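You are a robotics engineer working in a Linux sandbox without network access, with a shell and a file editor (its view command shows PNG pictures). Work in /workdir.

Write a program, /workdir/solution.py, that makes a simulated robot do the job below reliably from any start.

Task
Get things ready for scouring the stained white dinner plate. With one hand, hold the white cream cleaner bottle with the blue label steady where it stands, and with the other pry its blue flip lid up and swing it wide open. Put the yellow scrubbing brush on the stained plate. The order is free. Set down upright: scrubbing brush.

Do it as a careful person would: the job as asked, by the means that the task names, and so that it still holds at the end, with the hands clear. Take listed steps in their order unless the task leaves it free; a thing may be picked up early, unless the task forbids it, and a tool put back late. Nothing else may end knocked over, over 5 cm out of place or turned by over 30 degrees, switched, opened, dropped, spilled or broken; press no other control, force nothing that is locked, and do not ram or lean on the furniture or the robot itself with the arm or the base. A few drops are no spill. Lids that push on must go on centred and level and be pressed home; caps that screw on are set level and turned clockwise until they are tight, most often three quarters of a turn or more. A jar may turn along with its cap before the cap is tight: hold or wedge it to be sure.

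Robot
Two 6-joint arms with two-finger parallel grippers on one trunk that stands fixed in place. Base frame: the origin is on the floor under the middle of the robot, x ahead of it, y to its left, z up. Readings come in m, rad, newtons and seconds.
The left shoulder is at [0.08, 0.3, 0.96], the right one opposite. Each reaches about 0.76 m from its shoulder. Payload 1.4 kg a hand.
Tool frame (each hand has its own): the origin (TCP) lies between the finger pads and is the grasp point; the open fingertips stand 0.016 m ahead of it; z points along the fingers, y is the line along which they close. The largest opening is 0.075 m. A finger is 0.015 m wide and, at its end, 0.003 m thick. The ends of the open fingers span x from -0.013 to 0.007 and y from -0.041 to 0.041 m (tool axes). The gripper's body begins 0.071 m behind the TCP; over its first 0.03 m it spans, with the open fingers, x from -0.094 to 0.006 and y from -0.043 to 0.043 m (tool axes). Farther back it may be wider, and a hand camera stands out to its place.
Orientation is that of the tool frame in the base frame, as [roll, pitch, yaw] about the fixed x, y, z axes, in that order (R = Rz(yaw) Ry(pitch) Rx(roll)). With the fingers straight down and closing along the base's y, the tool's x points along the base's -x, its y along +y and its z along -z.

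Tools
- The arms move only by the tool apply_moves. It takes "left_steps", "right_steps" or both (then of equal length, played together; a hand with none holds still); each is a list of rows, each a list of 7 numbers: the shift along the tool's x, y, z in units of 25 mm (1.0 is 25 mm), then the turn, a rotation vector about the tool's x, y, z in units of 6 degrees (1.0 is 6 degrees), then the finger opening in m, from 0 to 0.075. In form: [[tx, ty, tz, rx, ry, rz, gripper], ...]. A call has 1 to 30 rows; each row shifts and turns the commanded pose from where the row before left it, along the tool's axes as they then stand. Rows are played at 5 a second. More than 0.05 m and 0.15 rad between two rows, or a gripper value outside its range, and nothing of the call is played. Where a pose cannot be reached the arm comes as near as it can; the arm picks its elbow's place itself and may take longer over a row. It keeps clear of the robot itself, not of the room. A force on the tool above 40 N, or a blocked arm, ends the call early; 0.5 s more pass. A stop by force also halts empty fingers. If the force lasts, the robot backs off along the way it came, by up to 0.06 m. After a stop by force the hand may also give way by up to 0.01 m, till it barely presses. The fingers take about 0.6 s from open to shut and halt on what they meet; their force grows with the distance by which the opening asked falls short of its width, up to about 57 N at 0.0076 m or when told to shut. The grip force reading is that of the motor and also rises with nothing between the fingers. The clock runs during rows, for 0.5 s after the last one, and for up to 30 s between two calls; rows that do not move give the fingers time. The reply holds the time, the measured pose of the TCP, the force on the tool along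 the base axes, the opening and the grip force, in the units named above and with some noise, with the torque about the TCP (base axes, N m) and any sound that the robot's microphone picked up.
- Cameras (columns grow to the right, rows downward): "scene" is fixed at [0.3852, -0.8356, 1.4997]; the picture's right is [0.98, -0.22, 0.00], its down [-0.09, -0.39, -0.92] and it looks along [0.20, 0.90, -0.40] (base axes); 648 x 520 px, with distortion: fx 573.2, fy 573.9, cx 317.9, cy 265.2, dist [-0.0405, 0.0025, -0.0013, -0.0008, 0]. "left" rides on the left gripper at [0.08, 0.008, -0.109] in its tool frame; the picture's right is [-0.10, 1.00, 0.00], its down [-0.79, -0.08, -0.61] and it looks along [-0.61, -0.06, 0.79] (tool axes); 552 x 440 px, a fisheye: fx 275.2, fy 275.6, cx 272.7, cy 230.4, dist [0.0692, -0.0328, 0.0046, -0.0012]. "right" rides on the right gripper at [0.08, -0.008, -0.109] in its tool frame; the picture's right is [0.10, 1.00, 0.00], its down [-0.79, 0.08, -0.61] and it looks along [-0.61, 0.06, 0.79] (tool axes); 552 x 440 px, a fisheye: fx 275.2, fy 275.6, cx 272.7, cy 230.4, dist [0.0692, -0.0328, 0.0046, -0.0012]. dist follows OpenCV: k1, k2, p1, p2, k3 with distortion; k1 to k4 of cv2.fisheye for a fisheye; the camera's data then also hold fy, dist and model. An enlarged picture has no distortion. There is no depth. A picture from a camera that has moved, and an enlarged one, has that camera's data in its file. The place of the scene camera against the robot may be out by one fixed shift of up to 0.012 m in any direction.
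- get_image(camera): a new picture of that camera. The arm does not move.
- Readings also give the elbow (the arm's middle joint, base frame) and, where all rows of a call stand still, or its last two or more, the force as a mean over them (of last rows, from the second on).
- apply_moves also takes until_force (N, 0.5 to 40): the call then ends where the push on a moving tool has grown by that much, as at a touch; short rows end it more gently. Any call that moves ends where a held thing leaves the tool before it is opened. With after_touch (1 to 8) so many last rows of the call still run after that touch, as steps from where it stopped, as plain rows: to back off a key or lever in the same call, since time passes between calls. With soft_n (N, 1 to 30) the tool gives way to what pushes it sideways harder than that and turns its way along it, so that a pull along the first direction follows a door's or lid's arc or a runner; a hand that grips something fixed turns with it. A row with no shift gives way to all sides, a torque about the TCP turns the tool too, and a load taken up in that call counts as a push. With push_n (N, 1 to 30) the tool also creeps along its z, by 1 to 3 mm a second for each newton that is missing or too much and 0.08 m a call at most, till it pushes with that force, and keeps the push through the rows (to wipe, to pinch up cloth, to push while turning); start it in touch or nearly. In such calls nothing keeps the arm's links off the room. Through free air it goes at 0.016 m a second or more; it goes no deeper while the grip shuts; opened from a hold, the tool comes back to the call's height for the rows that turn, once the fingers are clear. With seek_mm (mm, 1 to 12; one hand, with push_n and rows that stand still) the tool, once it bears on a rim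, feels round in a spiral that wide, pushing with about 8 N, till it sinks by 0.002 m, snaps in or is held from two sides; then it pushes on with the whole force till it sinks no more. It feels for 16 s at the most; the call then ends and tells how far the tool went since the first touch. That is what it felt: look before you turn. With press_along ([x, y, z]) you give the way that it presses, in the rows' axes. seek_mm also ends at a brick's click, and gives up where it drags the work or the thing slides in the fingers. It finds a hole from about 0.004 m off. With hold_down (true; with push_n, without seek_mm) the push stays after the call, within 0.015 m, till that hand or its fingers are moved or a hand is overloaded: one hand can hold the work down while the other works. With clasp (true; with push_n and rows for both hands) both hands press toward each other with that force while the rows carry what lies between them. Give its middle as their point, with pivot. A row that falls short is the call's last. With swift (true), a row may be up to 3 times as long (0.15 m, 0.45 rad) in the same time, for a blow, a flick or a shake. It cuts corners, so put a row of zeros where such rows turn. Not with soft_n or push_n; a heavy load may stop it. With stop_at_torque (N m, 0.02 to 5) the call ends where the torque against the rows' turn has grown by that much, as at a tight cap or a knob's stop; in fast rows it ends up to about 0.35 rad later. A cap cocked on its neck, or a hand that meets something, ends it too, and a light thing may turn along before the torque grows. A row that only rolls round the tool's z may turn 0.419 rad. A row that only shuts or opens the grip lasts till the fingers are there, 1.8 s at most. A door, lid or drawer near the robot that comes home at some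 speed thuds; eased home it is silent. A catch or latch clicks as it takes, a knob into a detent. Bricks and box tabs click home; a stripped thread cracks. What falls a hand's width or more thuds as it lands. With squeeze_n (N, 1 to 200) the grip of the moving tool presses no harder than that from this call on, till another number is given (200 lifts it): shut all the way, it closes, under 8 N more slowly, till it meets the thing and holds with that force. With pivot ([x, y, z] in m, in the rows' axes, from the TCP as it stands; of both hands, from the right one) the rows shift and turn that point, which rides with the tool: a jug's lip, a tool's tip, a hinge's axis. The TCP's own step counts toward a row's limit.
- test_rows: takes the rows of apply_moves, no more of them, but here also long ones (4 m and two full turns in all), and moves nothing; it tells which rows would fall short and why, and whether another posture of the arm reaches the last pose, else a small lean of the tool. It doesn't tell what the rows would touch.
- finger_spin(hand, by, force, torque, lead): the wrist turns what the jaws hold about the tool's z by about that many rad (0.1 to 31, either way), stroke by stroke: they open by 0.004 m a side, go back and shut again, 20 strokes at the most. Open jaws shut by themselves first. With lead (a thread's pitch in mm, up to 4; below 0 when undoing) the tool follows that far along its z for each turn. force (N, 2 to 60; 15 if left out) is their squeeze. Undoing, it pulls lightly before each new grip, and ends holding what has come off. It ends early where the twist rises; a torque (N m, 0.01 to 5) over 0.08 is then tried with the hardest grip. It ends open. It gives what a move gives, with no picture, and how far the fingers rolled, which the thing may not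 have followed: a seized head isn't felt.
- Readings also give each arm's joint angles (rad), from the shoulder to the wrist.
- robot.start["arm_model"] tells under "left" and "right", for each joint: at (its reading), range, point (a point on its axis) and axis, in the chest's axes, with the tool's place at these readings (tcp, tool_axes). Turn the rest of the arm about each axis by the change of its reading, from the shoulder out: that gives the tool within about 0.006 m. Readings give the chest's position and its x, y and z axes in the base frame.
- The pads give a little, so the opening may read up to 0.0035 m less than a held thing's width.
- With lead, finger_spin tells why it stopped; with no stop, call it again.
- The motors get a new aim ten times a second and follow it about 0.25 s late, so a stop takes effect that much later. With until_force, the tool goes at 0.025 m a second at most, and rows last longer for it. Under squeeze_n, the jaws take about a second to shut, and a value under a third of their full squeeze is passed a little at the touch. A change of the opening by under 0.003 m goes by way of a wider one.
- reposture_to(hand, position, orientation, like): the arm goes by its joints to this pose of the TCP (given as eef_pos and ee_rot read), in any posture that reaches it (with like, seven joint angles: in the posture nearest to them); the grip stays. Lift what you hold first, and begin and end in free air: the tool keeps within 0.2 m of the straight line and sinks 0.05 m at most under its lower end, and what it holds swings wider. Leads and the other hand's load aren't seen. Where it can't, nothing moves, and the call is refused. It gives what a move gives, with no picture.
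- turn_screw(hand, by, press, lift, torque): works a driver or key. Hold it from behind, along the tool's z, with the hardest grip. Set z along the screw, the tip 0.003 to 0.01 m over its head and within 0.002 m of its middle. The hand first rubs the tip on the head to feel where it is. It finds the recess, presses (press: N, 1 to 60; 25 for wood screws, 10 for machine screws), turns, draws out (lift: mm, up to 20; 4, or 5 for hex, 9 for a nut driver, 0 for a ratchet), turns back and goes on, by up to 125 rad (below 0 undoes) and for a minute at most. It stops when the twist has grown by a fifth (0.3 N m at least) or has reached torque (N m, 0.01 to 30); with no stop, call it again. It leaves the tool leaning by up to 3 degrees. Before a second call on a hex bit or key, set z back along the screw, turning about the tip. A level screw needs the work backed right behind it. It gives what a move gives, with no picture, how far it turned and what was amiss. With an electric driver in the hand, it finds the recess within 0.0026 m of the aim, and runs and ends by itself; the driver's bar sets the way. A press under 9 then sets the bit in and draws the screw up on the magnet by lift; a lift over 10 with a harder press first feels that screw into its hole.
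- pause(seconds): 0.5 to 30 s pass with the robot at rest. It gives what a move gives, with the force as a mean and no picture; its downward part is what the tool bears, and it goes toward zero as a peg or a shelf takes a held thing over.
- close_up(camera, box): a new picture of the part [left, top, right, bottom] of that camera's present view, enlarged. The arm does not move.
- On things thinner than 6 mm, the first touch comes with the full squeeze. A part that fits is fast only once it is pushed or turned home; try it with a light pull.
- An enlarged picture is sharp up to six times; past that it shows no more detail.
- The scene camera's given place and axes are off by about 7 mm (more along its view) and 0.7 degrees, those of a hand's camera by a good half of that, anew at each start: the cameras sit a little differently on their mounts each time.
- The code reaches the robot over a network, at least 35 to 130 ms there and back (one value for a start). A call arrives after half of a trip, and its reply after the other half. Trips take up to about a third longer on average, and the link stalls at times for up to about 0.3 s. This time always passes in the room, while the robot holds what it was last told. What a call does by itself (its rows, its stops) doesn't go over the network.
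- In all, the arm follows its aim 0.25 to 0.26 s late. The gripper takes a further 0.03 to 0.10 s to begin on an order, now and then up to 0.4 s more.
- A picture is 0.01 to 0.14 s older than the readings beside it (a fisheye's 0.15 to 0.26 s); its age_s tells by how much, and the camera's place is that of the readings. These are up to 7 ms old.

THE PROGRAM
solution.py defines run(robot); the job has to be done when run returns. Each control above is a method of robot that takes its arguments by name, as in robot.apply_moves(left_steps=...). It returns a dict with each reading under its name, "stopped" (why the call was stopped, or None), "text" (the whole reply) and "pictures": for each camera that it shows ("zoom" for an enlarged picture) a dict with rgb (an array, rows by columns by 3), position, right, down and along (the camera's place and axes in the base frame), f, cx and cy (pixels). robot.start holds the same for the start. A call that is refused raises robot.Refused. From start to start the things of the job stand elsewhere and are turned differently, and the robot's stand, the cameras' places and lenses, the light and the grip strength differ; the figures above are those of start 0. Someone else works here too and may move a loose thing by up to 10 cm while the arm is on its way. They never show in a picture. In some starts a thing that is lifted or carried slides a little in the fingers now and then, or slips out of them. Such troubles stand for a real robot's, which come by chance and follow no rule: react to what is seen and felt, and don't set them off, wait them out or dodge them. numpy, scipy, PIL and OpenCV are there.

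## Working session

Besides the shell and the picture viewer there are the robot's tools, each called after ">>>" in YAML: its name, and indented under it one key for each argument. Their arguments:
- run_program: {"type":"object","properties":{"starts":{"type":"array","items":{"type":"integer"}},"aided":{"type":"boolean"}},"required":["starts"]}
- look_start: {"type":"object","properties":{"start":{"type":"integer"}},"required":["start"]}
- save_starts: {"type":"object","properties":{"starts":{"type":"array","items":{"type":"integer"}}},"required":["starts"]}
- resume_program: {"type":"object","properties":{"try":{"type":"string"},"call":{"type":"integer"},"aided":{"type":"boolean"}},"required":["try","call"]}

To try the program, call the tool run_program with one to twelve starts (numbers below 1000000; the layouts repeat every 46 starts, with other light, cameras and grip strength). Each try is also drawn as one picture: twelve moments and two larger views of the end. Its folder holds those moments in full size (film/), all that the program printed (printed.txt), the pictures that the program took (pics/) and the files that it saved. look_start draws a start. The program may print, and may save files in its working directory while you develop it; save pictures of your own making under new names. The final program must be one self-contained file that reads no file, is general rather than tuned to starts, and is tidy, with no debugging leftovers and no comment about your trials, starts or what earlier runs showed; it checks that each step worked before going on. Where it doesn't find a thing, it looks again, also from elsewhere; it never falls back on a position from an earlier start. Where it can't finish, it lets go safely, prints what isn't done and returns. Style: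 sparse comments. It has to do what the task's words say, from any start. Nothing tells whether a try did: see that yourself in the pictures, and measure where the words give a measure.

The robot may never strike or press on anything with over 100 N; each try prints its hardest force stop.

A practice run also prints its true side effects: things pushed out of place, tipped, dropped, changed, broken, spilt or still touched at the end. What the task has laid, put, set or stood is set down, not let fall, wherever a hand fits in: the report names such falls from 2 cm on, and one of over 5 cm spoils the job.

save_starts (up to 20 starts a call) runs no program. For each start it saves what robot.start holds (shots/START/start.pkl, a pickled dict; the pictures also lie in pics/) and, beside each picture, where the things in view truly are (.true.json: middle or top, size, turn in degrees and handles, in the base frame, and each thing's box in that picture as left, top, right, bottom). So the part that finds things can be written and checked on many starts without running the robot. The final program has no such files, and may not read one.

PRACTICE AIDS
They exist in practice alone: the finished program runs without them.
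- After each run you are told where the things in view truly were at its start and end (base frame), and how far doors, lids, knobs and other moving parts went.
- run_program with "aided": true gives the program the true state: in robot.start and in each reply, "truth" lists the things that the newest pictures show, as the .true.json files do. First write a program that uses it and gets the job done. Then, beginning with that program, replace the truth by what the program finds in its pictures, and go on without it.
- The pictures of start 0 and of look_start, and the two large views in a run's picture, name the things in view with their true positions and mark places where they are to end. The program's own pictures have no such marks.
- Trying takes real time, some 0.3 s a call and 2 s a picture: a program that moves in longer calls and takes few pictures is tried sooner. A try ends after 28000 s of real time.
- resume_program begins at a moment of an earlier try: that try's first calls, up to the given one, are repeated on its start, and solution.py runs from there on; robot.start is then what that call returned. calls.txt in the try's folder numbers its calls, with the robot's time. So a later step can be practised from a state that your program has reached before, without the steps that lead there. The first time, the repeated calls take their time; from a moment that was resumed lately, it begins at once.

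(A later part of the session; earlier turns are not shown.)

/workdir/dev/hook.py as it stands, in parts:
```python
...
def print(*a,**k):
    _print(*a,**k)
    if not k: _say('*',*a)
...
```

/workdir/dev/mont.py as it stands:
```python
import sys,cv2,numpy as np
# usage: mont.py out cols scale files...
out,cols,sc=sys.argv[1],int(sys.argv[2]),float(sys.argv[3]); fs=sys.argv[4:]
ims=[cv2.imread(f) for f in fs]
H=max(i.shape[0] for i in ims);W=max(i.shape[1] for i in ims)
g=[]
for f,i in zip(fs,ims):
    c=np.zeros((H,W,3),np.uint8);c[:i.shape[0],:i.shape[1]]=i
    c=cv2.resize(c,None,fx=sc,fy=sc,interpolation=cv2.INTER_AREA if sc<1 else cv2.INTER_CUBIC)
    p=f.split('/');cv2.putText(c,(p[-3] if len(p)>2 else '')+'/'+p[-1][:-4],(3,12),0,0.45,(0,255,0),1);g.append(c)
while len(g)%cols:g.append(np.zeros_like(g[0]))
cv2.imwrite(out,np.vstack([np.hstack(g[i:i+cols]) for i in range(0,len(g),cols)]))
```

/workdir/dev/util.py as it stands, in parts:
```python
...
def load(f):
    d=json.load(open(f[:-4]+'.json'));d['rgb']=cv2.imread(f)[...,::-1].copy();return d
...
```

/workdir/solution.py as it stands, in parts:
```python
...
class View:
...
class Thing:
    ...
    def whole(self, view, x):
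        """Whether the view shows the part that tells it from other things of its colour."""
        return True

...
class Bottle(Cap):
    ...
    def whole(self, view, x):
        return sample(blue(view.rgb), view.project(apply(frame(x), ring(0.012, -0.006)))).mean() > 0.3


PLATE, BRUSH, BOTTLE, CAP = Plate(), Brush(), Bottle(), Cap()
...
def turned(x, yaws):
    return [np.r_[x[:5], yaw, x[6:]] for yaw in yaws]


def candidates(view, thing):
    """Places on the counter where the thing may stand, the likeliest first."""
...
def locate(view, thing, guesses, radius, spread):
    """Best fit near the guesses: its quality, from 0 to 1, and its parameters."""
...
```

View /workdir/runs/064_start817/film.png

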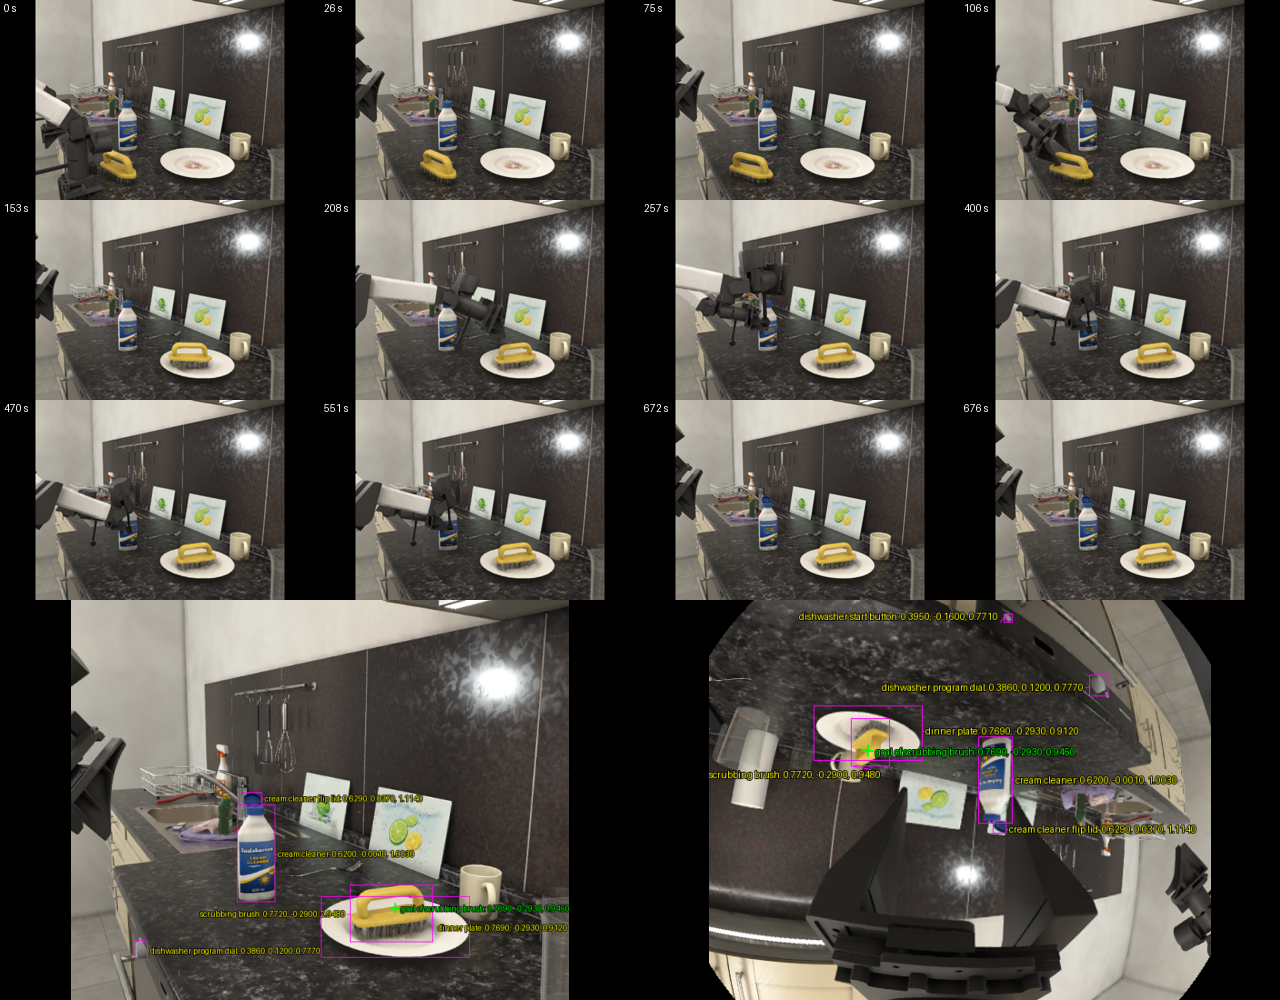

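View /workdir/runs/064_start811/film.png

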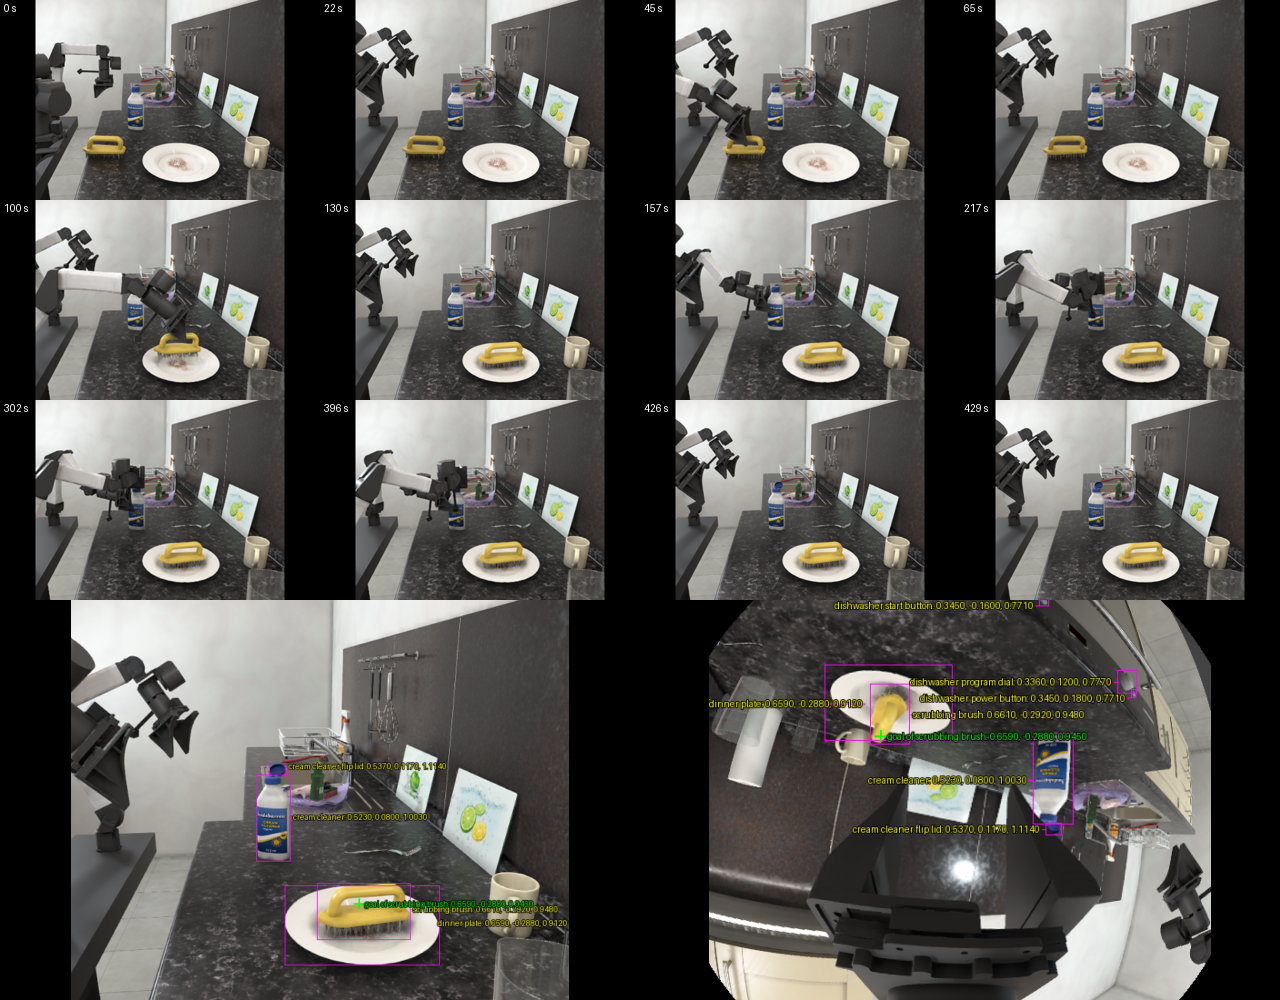

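```bash
cd /workdir && ls runs/064_start817/pics/*.png | xargs -n1 basename | tr '\n' ' '; echo; cat runs/064_start817/pics/$(ls runs/064_start817/pics | grep json | sed -n 20p); echo; sed -n 845,915p solution.py
```

```text
000_left.png 000_right.png 000_scene.png 004_left.png 005_zoom.png 010_right.png 011_zoom.png 013_zoom.png 016_scene.png 017_zoom.png 018_scene.png 019_zoom.png 020_scene.png 021_zoom.png 025_zoom.png 028_zoom.png 029_zoom.png 035_zoom.png 038_zoom.png 053_scene.png 054_zoom.png 055_scene.png 056_zoom.png 057_scene.png 058_zoom.png 062_zoom.png 064_zoom.png 065_zoom.png 071_zoom.png 075_zoom.png 100_zoom.png 101_zoom.png 120_scene.png 121_zoom.png 122_scene.png 123_zoom.png 124_scene.png 125_zoom.png 128_zoom.png 131_zoom.png 132_zoom.png 140_zoom.png 145_zoom.png 166_scene.png 167_zoom.png 168_scene.png 169_zoom.png 170_scene.png 171_zoom.png 174_zoom.png 176_zoom.png 177_zoom.png 185_zoom.png 189_zoom.png 192_zoom.png 201_zoom.png 208_zoom.png 216_zoom.png 224_zoom.png 231_zoom.png 239_zoom.png 247_zoom.png 254_zoom.png 258_zoom.png 266_zoom.png 274_zoom.png 281_zoom.png 289_zoom.png 293_zoom.png 300_zoom.png 304_zoom.png 308_zoom.png 315_zoom.png 323_zoom.png 330_zoom.png 338_zoom.png 342_zoom.png 349_zoom.png 357_zoom.png 362_zoom.png 366_zoom.png 374_zoom.png 377_zoom.png 381_zoom.png 384_zoom.png 389_zoom.png 396_zoom.png 403_zoom.png 411_zoom.png 418_zoom.png 422_zoom.png 425_zoom.png 430_zoom.png 433_zoom.png 436_zoom.png 440_zoom.png 447_zoom.png 451_zoom.png 455_zoom.png 460_zoom.png 464_zoom.png 469_zoom.png 474_zoom.png 482_scene.png 483_zoom.png 484_scene.png 485_zoom.png 486_zoom.png 487_scene.png 488_zoom.png 
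{"position": [0.2276, -0.9409, 1.2922], "right": [0.8693, -0.4944, 0.0], "down": [-0.0863, -0.1517, -0.9846], "along": [0.4868, 0.8559, -0.1746], "f": 625.5, "cx": 317.9, "cy": 265.2, "fy": 626.3, "dist": [-0.0405, 0.0025, -0.0013, -0.0008, 0], "model": "radial", "age_s": 0.088}
    def route(self, goal, obstacles):
        return route(self.side, self.aim, reachable(self.side, goal), self.opening, obstacles)

    def travel(self, *poses):
        """Moves fast and comes to rest, since a picture is older than its readings."""
        self.move(*poses, poses[-1], poses[-1], step=0.035, turn=8)

    def carry(self, *poses):
        """Goes from pose to pose, making up for how far the arm sags."""
        for pose in poses:
            self.move(shift(0.9 * (self.aim - self.pose)[2, 3] * Z) @ pose, step=0.02)

    def slide(self, end):
        """Draws what the hand holds to a pose, making up for how far the arm trails, and then stops pulling."""
        for _ in range(4):
            self.move(shift((self.aim - self.pose)[:3, 3] * [0.9, 0.9, 0]) @ end, step=0.005, turn=2)
        self.move(shift((self.pose - end)[:3, 3] * [1, 1, 0]) @ end)

    def lower(self):
        """Goes down till what the hand holds bears on something."""
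        for _ in range(14):
            before = self.pose[2, 3]
            self.move(shift(-0.01 * Z) @ self.aim, step=0.005)
            if before - self.pose[2, 3] < 0.005 and self.pose[2, 3] - self.aim[2, 3] > 0.012:
                break
        self.move(shift((self.pose[2, 3] - self.aim[2, 3] - 0.003) * Z) @ self.aim)

    def prepare(self):
        """Rises clear of the counter and checks its camera against its own fingertips."""
        x, y, z = self.pose[:3, 3]
        self.travel(shift([min(x, 0.27), y, max(z, 0.93)]) @ tool(0, 80), shift([0.26, y, max(z, 1.05)]) @ tool(0, 65),
                    self.rest, shift([0.27, 0.38 * self.side, 1.25]) @ tool(15 * self.side, 10))
        for pose in (self.aside, self.aside @ spin(Y, -20), self.aside @ spin(X, 25 * self.side)):
            self.travel(pose)
            error = mount_error(self.view(apply(self.pose, FINGERTIPS), 0.028).moved(inv(self.pose)))
            if error is not None:
                self.camera.error = error
                break
        self.travel(self.rest)


class Job:
    def __init__(self, robot):
        self.arms = {side: Arm(robot, side) for side in (1, -1)}
        self.scene = Camera(robot, "scene")
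        self.known, self.glimpses, self.holder, self.home, self.origin = {}, {}, None, None, None
        self.set_down, self.lid_touched, self.failed_pries, self.alarms = False, False, 0, 0

    def obstacles(self, side=None, but=None):
        things = [thing.solid(x) for thing, x in self.known.items() if thing is not but]
        return np.vstack(things + ([self.arms[-side].solid()] if side else []))

    # ------------------------------------------------------------ looking

    def lookouts(self):
        """The fixed camera, the hands' cameras, then all again with the arms elsewhere."""
        yield self.scene, np.eye(4)
        for arm in self.arms.values():
            yield arm.camera, arm.pose
        for arm in self.arms.values():
            arm.exit = 0.0, 0.0
            arm.travel(arm.aside)
            yield self.scene, np.eye(4)
            for heading in (0, -50):
                arm.travel(arm.rest, shift(arm.rest[:3, 3]) @ tool(heading * arm.side, 58))
                yield arm.camera, arm.pose
            self.withdraw(arm)

    def look(self, thing, camera, pose):
        """The quality and the parameters of the thing's best fit from one lookout."""
        fixed, best = camera is self.scene, (0.0, None)
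```

```bash
cd /workdir && awk '{printf "%s:%s:%s ", $1,$2,substr($4,1,1)}' runs/064_start817/calls.txt
```

```text
1:4.4:a 2:6.8:a 3:6.9:g 4:7.0:c 5:10.6:a 6:15.0:a 7:17.4:a 8:17.5:g 9:17.6:c 10:19.2:a 11:19.3:c 12:23.4:a 13:23.4:g 14:23.7:c 15:23.9:g 16:25.2:c 17:25.6:g 18:26.3:c 19:37.4:a 20:41.4:a 21:41.5:c 22:44.0:a 23:44.0:c 24:44.2:c 25:45.6:a 26:48.0:a 27:48.8:a 28:51.2:a 29:51.5:c 30:53.0:a 31:55.4:a 32:55.5:c 33:56.9:a 34:59.3:a 35:60.1:a 36:62.5:a 37:63.9:a 38:65.1:a 39:66.2:a 40:67.8:a 41:70.0:a 42:75.3:a 43:75.4:g 44:75.7:c 45:75.8:g 46:77.3:c 47:77.7:g 48:78.5:c 49:81.5:a 50:85.2:a 51:85.3:c 52:87.9:a 53:88.0:c 54:88.2:c 55:89.8:a 56:92.2:a 57:93.1:a 58:95.5:a 59:95.6:c 60:96.9:a 61:99.3:a 62:99.4:c 63:100.8:a 64:103.2:a 65:104.0:a 66:106.4:a 67:107.8:a 68:109.0:a 69:109.8:a 70:110.8:a 71:111.8:a 72:112.9:a 73:114.1:a 74:115.1:a 75:116.1:a 76:117.6:a 77:118.5:a 78:120.8:a 79:121.8:a 80:124.3:a 81:125.2:a 82:127.6:a 83:127.6:c 84:127.8:c 85:128.7:a 86:131.1:a 87:131.9:a 88:134.3:a 89:135.1:a 90:137.5:a 91:138.7:a 92:140.0:a 93:141.2:a 94:142.2:a 95:143.2:a 96:144.3:a 97:146.1:a 98:148.3:a 99:153.4:a 100:153.5:g 101:153.8:c 102:154.0:g 103:155.6:c 104:156.0:g 105:156.8:c 106:158.7:a 107:162.4:a 108:162.5:c 109:165.0:a 110:165.1:c 111:165.3:c 112:166.8:a 113:169.2:a 114:170.2:a 115:172.6:a 116:173.5:a 117:175.9:a 118:176.0:c 119:177.4:a 120:179.8:a 121:180.6:a 122:183.0:a 123:183.1:c 124:184.6:a 125:187.0:a 126:187.8:a 127:190.2:a 128:193.8:a 129:195.6:a 130:196.4:a 131:197.2:a 132:198.0:a 133:198.8:a 134:200.0:a 135:201.2:a 136:202.2:a 137:203.2:a 138:205.4:a 139:207.6:a 140:212.9:a 141:213.0:g 142:213.3:c 143:213.5:g 144:215.0:c 145:215.4:g 146:216.3:c 147:219.2:a 148:223.1:a 149:223.2:c 150:225.8:a 151:225.9:c 152:226.2:c 153:227.8:a 154:230.2:a 155:231.1:a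 156:233.4:a 157:234.2:a 158:236.6:a 159:236.7:c 160:238.5:a 161:240.9:a 162:241.0:c 163:242.4:a 164:244.8:a 165:244.9:c 166:246.0:a 167:248.4:a 168:250.4:a 169:251.4:a 170:252.6:a 171:256.9:a 172:259.3:a 173:259.4:c 174:260.8:a 175:263.1:a 176:263.9:a 177:266.3:a 178:267.1:a 179:269.5:a 180:269.6:c 181:271.1:a 182:273.5:a 183:274.3:a 184:276.7:a 185:277.5:a 186:279.9:a 187:280.0:c 188:281.6:a 189:284.0:a 190:284.8:a 191:287.2:a 192:288.0:a 193:290.4:a 194:290.5:c 195:291.4:a 196:293.8:a 197:294.6:a 198:297.0:a 199:297.8:a 200:300.2:a 201:300.3:c 202:301.1:a 203:303.6:a 204:304.3:a 205:306.7:a 206:307.5:a 207:309.9:a 208:310.0:c 209:310.9:a 210:313.3:a 211:314.1:a 212:316.5:a 213:317.3:a 214:319.7:a 215:319.8:c 216:320.6:a 217:323.0:a 218:323.9:a 219:326.3:a 220:327.1:a 221:329.5:a 222:329.6:c 223:331.2:a 224:334.3:a 225:335.7:a 226:335.8:c 227:337.7:a 228:340.1:a 229:341.1:a 230:343.4:a 231:344.2:a 232:346.6:a 233:346.7:c 234:348.5:a 235:350.9:a 236:351.7:a 237:354.1:a 238:354.9:a 239:357.3:a 240:357.4:c 241:359.1:a 242:361.5:a 243:362.3:a 244:364.7:a 245:365.5:a 246:367.9:a 247:368.0:c 248:369.6:a 249:372.0:a 250:372.8:a 251:375.2:a 252:376.0:a 253:378.4:a 254:378.5:c 255:381.0:a 256:384.0:a 257:385.4:a 258:385.4:c 259:387.2:a 260:389.6:a 261:390.6:a 262:393.0:a 263:393.8:a 264:396.2:a 265:396.2:c 266:397.1:a 267:399.5:a 268:399.6:c 269:402.8:a 270:405.8:a 271:408.0:a 272:408.1:c 273:410.0:a 274:412.4:a 275:413.2:a 276:415.6:a 277:416.4:a 278:418.8:a 279:418.9:c 280:419.8:a 281:422.2:a 282:423.1:a 283:425.5:a 284:426.3:a 285:428.7:a 286:428.8:c 287:429.7:a 288:432.1:a 289:432.9:a 290:435.3:a 291:436.1:a 292:438.5:a 293:438.6:c 294:439.4:a 295:441.8:a 296:442.6:a 297:445.0:a 298:445.8:a 299:448.2:a 300:448.3:c 301:451.1:a 302:454.1:a 303:455.5:a 304:455.6:c 305:457.7:a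 306:460.1:a 307:461.0:a 308:463.4:a 309:464.2:a 310:466.6:a 311:466.7:c 312:467.5:a 313:469.9:a 314:470.7:a 315:473.1:a 316:473.9:a 317:476.3:a 318:476.4:c 319:477.3:a 320:479.7:a 321:480.4:a 322:482.9:a 323:482.9:c 324:485.6:a 325:488.6:a 326:490.4:a 327:490.5:c 328:492.2:a 329:494.6:a 330:495.4:a 331:497.8:a 332:498.6:a 333:501.0:a 334:501.1:c 335:501.9:a 336:504.3:a 337:504.4:c 338:506.9:a 339:509.9:a 340:512.1:a 341:512.2:c 342:513.7:a 343:516.1:a 344:516.2:c 345:518.8:a 346:521.8:a 347:524.1:a 348:524.2:c 349:525.9:a 350:528.3:a 351:529.1:a 352:531.5:a 353:532.3:a 354:534.7:a 355:534.8:c 356:535.6:a 357:538.0:a 358:538.8:a 359:541.2:a 360:542.0:a 361:544.4:a 362:544.7:c 363:545.5:a 364:547.9:a 365:548.7:a 366:551.1:a 367:551.9:a 368:554.3:a 369:554.4:c 370:555.2:a 371:557.7:a 372:558.5:a 373:560.9:a 374:561.6:a 375:564.0:a 376:564.1:c 377:566.8:a 378:569.8:a 379:572.0:a 380:572.1:c 381:573.7:a 382:576.1:a 383:576.2:c 384:579.5:a 385:582.5:a 386:584.7:a 387:584.8:c 388:586.4:a 389:588.8:a 390:588.9:c 391:589.7:a 392:592.1:a 393:592.2:c 394:594.7:a 395:597.7:a 396:599.9:a 397:600.0:c 398:601.6:a 399:604.0:a 400:604.8:a 401:607.2:a 402:608.0:a 403:610.4:a 404:610.5:c 405:611.4:a 406:613.8:a 407:613.9:c 408:616.5:a 409:619.5:a 410:621.3:a 411:621.4:c 412:623.0:a 413:625.4:a 414:626.2:a 415:628.6:a 416:628.7:c 417:631.3:a 418:634.3:a 419:637.0:a 420:637.1:c 421:638.9:a 422:641.2:a 423:642.1:a 424:644.5:a 425:644.5:c 426:647.7:a 427:650.7:a 428:652.1:a 429:652.2:c 430:653.8:a 431:656.2:a 432:661.5:a 433:662.5:a 434:664.0:a 435:666.3:a 436:671.6:a 437:671.7:g 438:672.1:c 439:672.3:g 440:673.7:c 441:674.2:c 442:675.1:g 443:676.2:c 
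```

```bash
cd /workdir && python - <<'E'
import json
d='runs/064_start817/pics/'
for n in ['021','025','028','029','035','038','054','058','062','064','065','071','075','100']:
    j=json.load(open(d+n+'_zoom.json')); print(n,j['position'],j['along'])
E
python dev/mont.py dev/m.png 5 0.55 $(for n in 021 029 035 038 058 065 071 075 100 125; do echo runs/064_start817/pics/${n}_zoom.png; done)
```

```text
021 [0.2276, -0.9409, 1.2922] [0.4868, 0.8559, -0.1746]
025 [0.2276, -0.9409, 1.2922] [0.4868, 0.8559, -0.1746]
028 [0.2276, -0.9409, 1.2922] [0.4868, 0.8559, -0.1746]
029 [0.4227, 0.0097, 1.0041] [0.2248, -0.9512, 0.2114]
035 [0.4439, -0.005, 0.977] [0.1867, -0.9642, 0.1886]
038 [0.4542, -0.0386, 0.9619] [0.1792, -0.9618, 0.207]
054 [0.2276, -0.9409, 1.2922] [0.4868, 0.8559, -0.1746]
058 [0.2276, -0.9409, 1.2922] [0.4868, 0.8559, -0.1746]
062 [0.2276, -0.9409, 1.2922] [0.4868, 0.8559, -0.1746]
064 [0.2276, -0.9409, 1.2922] [0.4868, 0.8559, -0.1746]
065 [0.3045, -0.0308, 1.0423] [0.5861, -0.8099, 0.0243]
071 [0.3219, -0.0568, 1.0123] [0.5927, -0.8046, 0.0375]
075 [0.3453, -0.0745, 0.9925] [0.596, -0.8023, 0.0328]
100 [0.2276, -0.9409, 1.2922] [0.4868, 0.8559, -0.1746]
```

View /workdir/dev/m.png

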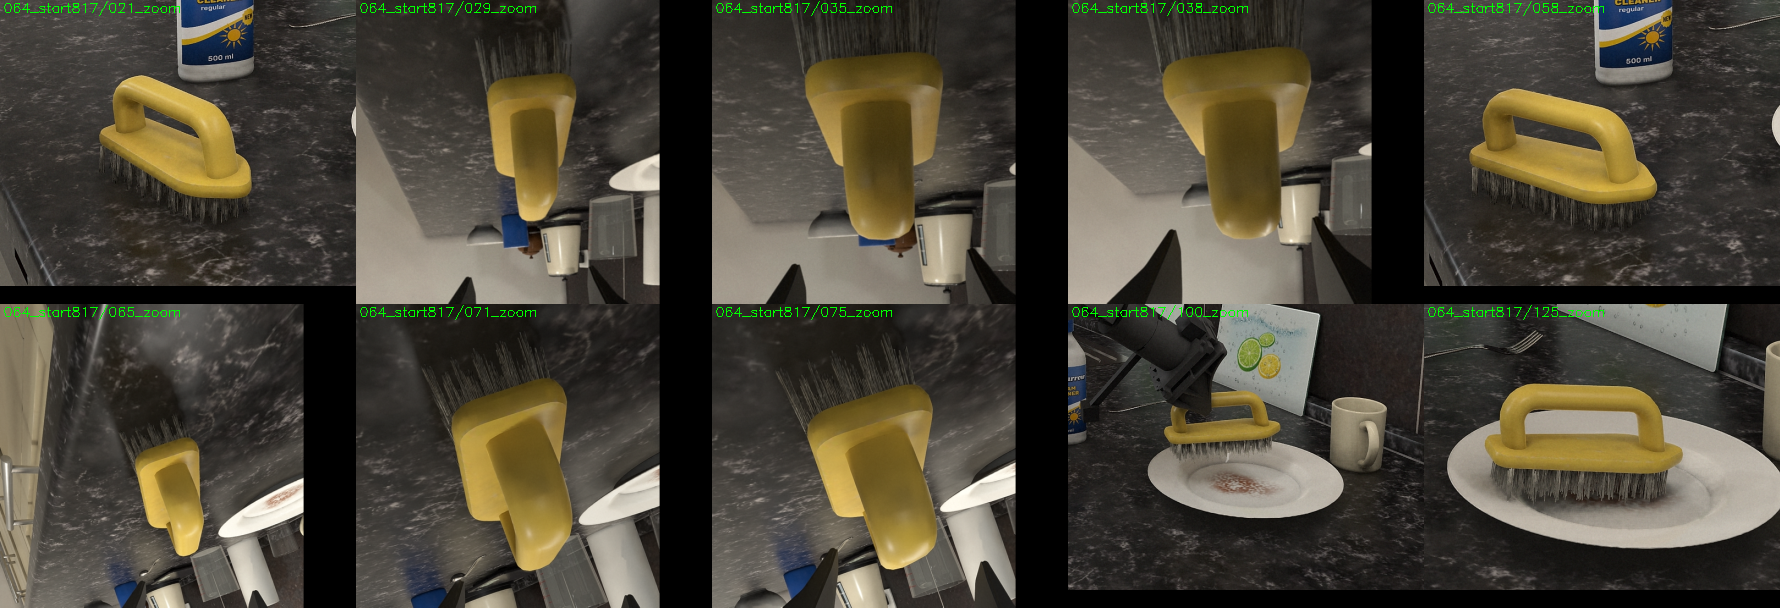

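```bash
cd /workdir && cat > dev/t60.py <<'E'
import sys,glob,json,os,cv2,numpy as np
sys.path.insert(0,'/workdir')
import solution as S
from multiprocessing import Pool
def load(p):
    j=json.load(open(p[:-4]+'.json')); j['rgb']=cv2.imread(p)[...,::-1].copy(); return j
def one(d):
    ps=sorted(glob.glob(d+'/pics/*_scene.png'))[1:]
    out=[];x0=None
    for p in ps:
        n=int(os.path.basename(p)[:3]); z=f'{d}/pics/{n+1:03d}_zoom.png'
        if not os.path.exists(z): continue
        v=S.View(load(p),np.zeros(3)); vz=S.View(load(z),np.zeros(3))
        if x0 is None: gs=S.candidates(v,S.BOTTLE)[:2]
        else: gs=[x0]
        best=(0,None)
        for g in gs:
            try:
                q,y=S.locate(vz,S.BOTTLE,S.turned(g,S.BOTTLE.yaws) if x0 is None else [g],0.04 if x0 is None else 0.09,[0.1,0.1,0.012 if x0 is None else 0.001,1,1,10,0.2])
                q*=S.BOTTLE.whole(vz,y)
                if q>best[0]:best=(q,y)
            except Exception as e: pass
        if best[0]>0.65:
            if x0 is None:x0=best[1]
            out.append((n,round(100*float(np.linalg.norm((best[1]-x0)[:2])),1)))
    return d,out
if __name__=='__main__':
    ds=sorted(glob.glob('runs/06[1-4]_*'))
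    with Pool(6) as P:
        for d,o in P.imap(one,ds): print(d,o,flush=True)
E
OMP_NUM_THREADS=1 OPENBLAS_NUM_THREADS=1 timeout 570 python dev/t60.py; rm -rf __pycache__; for d in runs/06[1-4]_*; do cmp -s $d/solution.py solution.py || echo differs $d; done; echo slips; grep -c "held thing left" runs/06[1-4]_*/printed.txt | grep -v ':0'; cat runs/06[1-4]_*/printed.txt | cut -c1-60 | sort | uniq -c
```

```text
runs/061_start692 [(16, 0.0), (18, 0.1), (56, 0.0), (58, 0.3), (99, 0.0), (101, 0.4), (166, 0.0)]
runs/061_start694 [(16, 0.0), (18, 0.1), (76, 0.0), (276, 1.3)]
runs/061_start696 [(16, 0.0), (49, 0.1), (68, 0.1), (126, 0.1), (297, 0.5)]
runs/061_start699 [(16, 0.0), (82, 0.0)]
runs/061_start701 [(16, 0.0), (18, 0.2), (80, 0.0), (133, 0.0), (263, 0.3)]
runs/061_start704 [(14, 0.0), (85, 0.1), (89, 0.2)]
runs/061_start706 [(16, 0.0), (18, 0.2), (41, 0.0), (43, 0.1), (117, 0.0), (180, 0.0), (289, 0.2)]
runs/061_start709 [(16, 0.0), (18, 0.6), (35, 0.1), (103, 0.1), (228, 0.1)]
runs/061_start711 [(16, 0.0), (86, 0.0), (131, 0.0), (273, 0.3)]
runs/061_start713 [(14, 0.0), (16, 0.5), (18, 0.7), (92, 0.5), (142, 0.5)]
runs/061_start716 [(14, 0.0), (16, 0.1), (41, 0.0), (43, 0.1), (80, 0.0), (82, 0.1), (126, 0.0), (128, 0.1), (191, 0.0), (193, 0.1), (252, 0.0), (254, 0.1), (256, 0.4), (288, 0.0), (290, 0.1), (292, 0.5), (423, 0.1), (425, 0.2)]
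runs/061_start718 [(16, 0.0), (18, 0.3), (85, 0.0), (133, 0.0), (249, 0.1)]
runs/062_start720 [(14, 0.0), (19, 0.5), (84, 0.1), (86, 0.3), (206, 0.2), (208, 0.0), (211, 0.2)]
runs/062_start721 [(14, 0.0), (16, 0.4), (61, 0.1), (63, 0.4), (135, 0.0), (137, 0.3), (139, 0.1), (258, 0.3), (261, 1.7)]
runs/062_start722 [(18, 0.0), (87, 0.1)]
runs/062_start724 [(16, 0.0), (35, 0.0), (37, 0.4), (108, 0.0), (157, 0.0), (338, 0.5)]
runs/062_start726 [(14, 0.0), (16, 0.2), (77, 0.2), (89, 0.2), (91, 0.2), (132, 0.2), (144, 0.2), (146, 0.3), (303, 0.9), (315, 0.9), (318, 0.9)]
runs/062_start727 [(16, 0.0), (18, 0.1), (79, 0.0), (81, 0.1), (146, 0.0), (262, 0.5)]
runs/062_start728 [(14, 0.0), (16, 0.1), (85, 0.1), (87, 0.1), (89, 0.1), (103, 0.1), (105, 0.2), (176, 0.0), (178, 0.2), (180, 0.0), (345, 0.2), (347, 0.3)]
runs/062_start729 [(16, 0.0), (18, 0.1), (86, 0.0), (215, 0.1)]
runs/062_start730 [(16, 0.0), (18, 0.2), (55, 0.0), (57, 0.2), (127, 0.0), (265, 0.3)]
runs/062_start732 [(16, 0.0), (79, 0.0), (252, 0.2)]
runs/062_start733 [(14, 0.0), (16, 0.9), (52, 0.1), (71, 0.1), (110, 0.1), (171, 0.1), (331, 0.4)]
runs/062_start734 [(18, 0.0), (83, 0.0), (124, 0.0)]
runs/063_start782 [(16, 0.0), (35, 0.0), (79, 0.0), (149, 0.0), (217, 0.0), (259, 0.0), (319, 0.0), (422, 0.1)]
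runs/063_start783 [(16, 0.0), (18, 0.2), (35, 0.0), (37, 0.2), (100, 0.0), (236, 0.5)]
runs/063_start785 [(16, 0.0), (18, 0.1), (88, 0.0), (90, 0.1), (145, 0.0), (271, 0.1)]
runs/063_start787 [(16, 0.0), (84, 0.1), (132, 0.1), (265, 0.4)]
runs/063_start789 [(16, 0.0), (53, 0.1), (55, 0.3), (87, 0.1), (89, 0.4), (149, 0.1), (180, 0.1), (182, 0.4), (235, 0.1), (272, 0.1), (308, 1.4), (486, 1.5)]
runs/063_start790 [(14, 0.0), (16, 0.5), (18, 0.1), (84, 0.1), (86, 0.5), (245, 0.1), (247, 0.3)]
runs/063_start792 [(14, 0.0), (16, 0.2), (18, 0.1), (86, 0.0), (88, 0.2), (122, 0.0), (124, 0.2), (151, 0.0), (153, 0.2), (312, 0.4), (314, 0.2)]
runs/063_start794 [(16, 0.0), (18, 0.2), (80, 0.1), (127, 0.1)]
runs/063_start795 [(16, 0.0), (84, 0.1), (189, 0.1)]
runs/063_start797 [(14, 0.0), (16, 0.0), (84, 0.2), (86, 0.0), (88, 0.1), (232, 0.2)]
runs/063_start799 [(16, 0.0), (86, 0.1), (241, 0.3)]
runs/064_start800 [(16, 0.0), (82, 0.1), (123, 0.1)]
runs/064_start802 [(16, 0.0), (81, 0.1), (149, 0.1), (194, 0.1)]
runs/064_start804 [(14, 0.0), (16, 0.1), (84, 0.1), (86, 0.0), (199, 0.3)]
runs/064_start806 [(16, 0.0), (84, 0.0)]
runs/064_start807 [(16, 0.0), (84, 0.0), (137, 0.0)]
runs/064_start809 [(16, 0.0), (18, 0.0), (82, 0.1), (124, 0.1), (130, 0.1), (180, 9.3), (308, 9.5), (347, 0.6)]
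runs/064_start811 [(16, 0.0), (18, 0.0), (48, 0.0), (50, 0.1), (114, 0.0), (333, 0.4)]
runs/064_start815 [(16, 0.0), (89, 0.1), (133, 2.9), (267, 2.9), (304, 0.8)]
runs/064_start817 [(18, 0.0), (55, 0.0), (122, 0.0), (168, 0.0), (484, 0.5)]
runs/064_start823 [(16, 0.0), (18, 0.3), (20, 0.2), (88, 0.2), (90, 0.3), (92, 0.1), (151, 0.2), (153, 0.3), (192, 0.2), (194, 0.3), (320, 0.0), (322, 0.0)]
runs/064_start827 [(16, 0.0), (18, 0.1), (78, 0.0), (124, 0.0), (315, 0.5)]
slips
runs/061_start692/printed.txt:2
runs/061_start696/printed.txt:1
runs/061_start716/printed.txt:2
runs/062_start721/printed.txt:1
runs/062_start730/printed.txt:1
runs/062_start733/printed.txt:2
runs/063_start782/printed.txt:2
runs/063_start789/printed.txt:3
runs/064_start811/printed.txt:1
runs/064_start817/printed.txt:1
      7 the brush has been moved
      2 the fingers missed the brush
      3 the left hand was stopped: stopped in row 1 (left hand): the
      1 the left hand was stopped: stopped in row 2 (left hand): the
      1 the plate's middle is out of reach
      2 the right hand does not see the brush where it was
      7 the right hand was stopped: stopped in row 1 (right hand): t
      4 the right hand was stopped: stopped in row 2 (right hand): t
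      1 the right hand was stopped: stopped in row 3 (right hand): t
```

```bash
cd /workdir && sed -n 395,562p solution.py; cat dev/build.sh; ls src; wc -l src/*
```

```text
def candidates(view, thing):
    """Places on the counter where the thing may stand, the likeliest first."""
    tone, guesses, places = thing.colour(view.rgb), [], []
    for xy in product(np.arange(0.35, 0.96, 0.1), np.arange(-0.75, 0.56, 0.1)):
        x = standing(thing, xy)
        middle = x[:3] + thing.middle
        left, top, right, bottom = view.box(middle, 0.05)
        ahead = unit(middle - view.pos) @ view.axes[2] > 0.5
        if ahead and view.inside(view.project(middle)) and tone[top:bottom, left:right].max() > 0.7:
            guesses += turned(x, thing.yaws[::3])
    for overlap, x in search(view, tone, thing, guesses, 0.06):
        ray = x[:3] + thing.middle - view.pos
        x[:3] += ray * (standing(thing, x)[2] - x[2]) / min(ray[2], -0.05)
        fresh = all(norm(x[:2] - other[:2]) > 0.1 for other in places)
        if overlap > 0.15 and fresh and norm(x[:2]) < thing.farthest:
            places.append(x)
    return places[:3]


def locate(view, thing, guesses, radius, spread):
    """Best fit near the guesses: its quality, from 0 to 1, and its parameters."""
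    tone, best = thing.colour(view.rgb), (0.0, guesses[0])
    for _, x in search(view, tone, thing, guesses, radius)[:5]:
        prior = np.r_[guesses[0][:5], x[5:]]
        match, x = fit(view, tone, thing, prior, spread[:len(x)], [0.008, 0.006, 0.004, 0.003, 0.002, 0.001], x)
        for overlap, _ in search(view, tone, thing, [x], 0):
            best = max(best, (np.sqrt(match * max(overlap, 0)), x), key=lambda item: item[0])
    return best


def locate_lid(view, x, angles):
    """Fits the cap at each of the lid's angles; those near x's own are preferred."""
    fits = [locate(view, CAP, [np.r_[x[:6], angle]], 0.012, [0.008] * 3 + [1.5, 1.5, 2, 2 if angle > 8 else 0.2])
            for angle in angles]
    return max(fits, key=lambda item: item[0] - 0.002 * min(abs(item[1][6] - x[6]), 35))


FINGERTIPS = np.array([[0.0045, -0.0392, 0.015], [0.0045, 0.0392, 0.015]])


def mount_error(view):
    """The shift of a hand's camera that puts the open fingertips where they are seen; all in the tool frame."""
    grey, across, known = view.rgb.mean(2), [], []
    for tip in FINGERTIPS:
        r = int(0.014 * view.scale(tip))
        left, top = np.maximum(view.project(tip).astype(int) - r, 0)
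        patch = grey[top:top + 2 * r, left:left + 2 * r]
        _, labels = cv2.connectedComponents((patch < 0.55 * np.percentile(patch[:r // 2], 25)).astype(np.uint8))
        v, u = np.nonzero(labels == np.bincount(labels[-1], minlength=2)[1:].argmax() + 1)
        if len(v) < 100 or v.min() == 0:
            return None
        ray = view.ray(np.array([left + u[v < v.min() + r / 12].mean(), top + v.min()]))
        across.append(np.eye(3) - np.outer(ray, ray))
        known.append(across[-1] @ (tip - view.pos))
    error, residual = np.linalg.lstsq(np.vstack(across), np.hstack(known), rcond=None)[:2]
    return error if residual[0] < 0.002 ** 2 and norm(error) < 0.025 else None


# ---------------------------------------------------------------- arms and plans

UPPER, FORE, WRIST, BEND = 0.264, 0.2521, 0.074, 13.8
TCP = np.array([0.0435, 0, 0.1666])
LOWEST, HIGHEST = np.array([-147, -88, 0, -88, -88, -118]), np.array([147, 118, 175, 88, 88, 118])
OPEN, STANDOFF, LIFT = 0.075, 0.09, 0.058
PRY_HEIGHTS = 0.0025, 0.0045, 0.001, 0.006


def tool(heading, tilt):
    """Fingers toward the heading, tilted down, closing level."""
    return spin(Z, heading) @ spin(Y, 90 + np.asarray(tilt))


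def trunk(side):
    return np.array([0.06, 0.3 * side, 0.96])


def posture(side, T):
    """Joint angles (degrees) for tool poses, and how much reach (m) the arm has to spare there."""
    x, y, z = (T[..., :3, k] for k in range(3))
    w = apply(T, -TCP)[..., 0, :] - trunk(side)
    out = unit(w * [1, 1, 0])
    pitch = (np.arctan2((z * out).sum(-1), z[..., 2]) + 1) % (2 * np.pi) - 1
    r, h = (w * out).sum(-1) - 0.02 - WRIST * np.sin(pitch), w[..., 2] - WRIST * np.cos(pitch)
    elbow = np.arccos(np.clip((r * r + h * h - UPPER ** 2 - FORE ** 2) / (2 * UPPER * FORE), -1, 1))
    lean = np.arctan2(r, h) - np.arctan2(FORE * np.sin(elbow), UPPER + FORE * np.cos(elbow))
    axis = out * np.cos(pitch)[..., None] - Z * np.sin(pitch)[..., None]
    swivel = np.arcsin(np.clip((z * np.cross(Z, out)).sum(-1), -1, 1))
    roll = np.arctan2(-(y * axis).sum(-1), (x * axis).sum(-1))
    q = np.stack([np.arctan2(w[..., 1], w[..., 0]), lean, elbow, pitch - lean - elbow, swivel, roll], -1)
    return np.degrees(q) + [0, 0, BEND, -BEND, 0, 0], UPPER + FORE - np.hypot(r, h)


def links(side, q):
    """Frames of the forearm, the wrist and the tool."""
    q = np.moveaxis(q, -1, 0)
    shoulder = shift(trunk(side)) @ spin(Z, q[0]) @ shift(0.02 * X) @ spin(Y, q[1])
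    forearm = shoulder @ shift(UPPER * Z) @ spin(Y, q[2] - BEND)
    wrist = forearm @ shift(FORE * Z) @ spin(Y, q[3] + BEND) @ shift(WRIST * Z)
    return forearm, wrist, wrist @ spin(X, -q[4]) @ spin(Z, q[5]) @ shift(TCP)


FOREARM = np.array([[0, 0, z, 0.045] for z in np.linspace(0, FORE, 5)])
MOTORS = np.array([[0, 0, 0, 0.038], [-0.07, 0, 0, 0.04]])
PALM = np.array([[x, y, -0.086, 0.019] for x in (-0.077, -0.044, -0.011) for y in (-0.03, 0, 0.03)]
                + [[-0.0435, 0, -0.125, 0.033], [0.02, 0, -0.115, 0.014]]
                + [[0.05, 0, -0.115, 0.012], [0.08, 0, -0.109, 0.022]])
SIGHTLINE = np.linspace([0.07, 0, -0.095, 0], [0.015, 0, -0.02, 0], 8)
FINGER = [(0.009, 0.006, 1), (-0.012, 0.008, 2), (-0.036, 0.012, 3), (-0.06, 0.015, 4)]


def limbs(side, q, opening=None):
    """Balls that fill an arm; without an opening, the fingers are left out."""
    fingers = [[0.005 - r - 0.8 * (0.009 - z) * k / max(n - 1, 1), s * (opening / 2 + r), z, r]
               for z, r, n in FINGER for k in range(n) for s in (-1, 1) if opening is not None]
    shapes = FOREARM, MOTORS, np.vstack([PALM] + fingers)
    return np.concatenate([carried(T, balls) for T, balls in zip(links(side, q), shapes)], -2)


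def gap(balls, others):
    flat = balls.reshape(-1, 4)
    nearest = (cdist(flat[:, :3], others[:, :3]) - others[:, 3]).min(1) - flat[:, 3]
    return nearest.reshape(balls.shape[:-1]).min(-1)


def headroom(balls):
    return (balls[..., 2] - balls[..., 3]).min(-1) - COUNTER


def unease(room, wanted):
    """No cost with the wanted room to spare, 1 with a third of it, and steeply more below."""
    return (np.maximum(1 - room / wanted, 0) * 1.5) ** 2 + 2000 * np.maximum(0.004 - room, 0)


def strain(side, T, opening, obstacles, target=None):
    """Cost of tool poses. The fingers alone may touch the target."""
    q, reach = posture(side, T)
    slack = np.minimum(reach, 0.002 * np.minimum(q - LOWEST, HIGHEST - q).min(-1))
    cost, near = unease(slack, 0.03), slack > -0.01
    cost = np.where(near, cost, cost + 100)
    if near.any():
        body = limbs(side, q[near], opening)
        cost[near] += unease(headroom(body), 0.025)
        cost[near] += unease(gap(body, obstacles), 0.035)
        if target is not None:
            cost[near] += unease(gap(body[:, :len(FOREARM) + len(MOTORS) + len(PALM)], target), 0.015)
    return cost


def grid(*values):
    return np.array(list(product(*values)), float).T


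def route(side, start, goal, opening, obstacles):
    """Tool poses along the cheapest of many two-leg paths of the joints."""
    a, b = posture(side, np.stack([start, goal]))[0]
    detours = np.random.default_rng(0).normal(size=(150, 6)) * [15, 20, 20, 20, 10, 0] * np.c_[np.linspace(0, 1.5, 150)]
    via, t = ((a + b) / 2 + detours)[:, None], np.c_[np.linspace(0, 1, 11)[1:]]
    q = np.concatenate([a + (via - a) * t, via + (b - via) * t], 1)
    body, poses = limbs(side, q, opening), links(side, q)[2]
    cost = unease(gap(body, obstacles), 0.08) + unease(headroom(body), 0.05)
    cost += unease(0.002 * np.minimum(q - LOWEST - [0, 0, BEND, 0, 0, 0], HIGHEST - q).min(-1), 0.02)
    cost += unease(poses[..., 0, 3] - 0.15, 0.05) + unease(1.45 - body[..., 2].max(-1), 0.05)
    return poses[np.argmin(cost.mean(1) + 0.003 * norm(detours, axis=1))]


def reachable(side, T):
cd /workdir; cat src/[0-9]*.py > solution.py
if [ "$1" != final ]; then cat dev/hook.py >> solution.py; echo "_VERBOSE=${1:-0}" >> solution.py; [ -n "$2" ] && cat $2 >> solution.py; fi; python -c "import ast;ast.parse(open('solution.py').read())"
1_vision.py
2_plan.py
3_robot.py
  452 src/1_vision.py
  306 src/2_plan.py
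  469 src/3_robot.py
 1227 total
```

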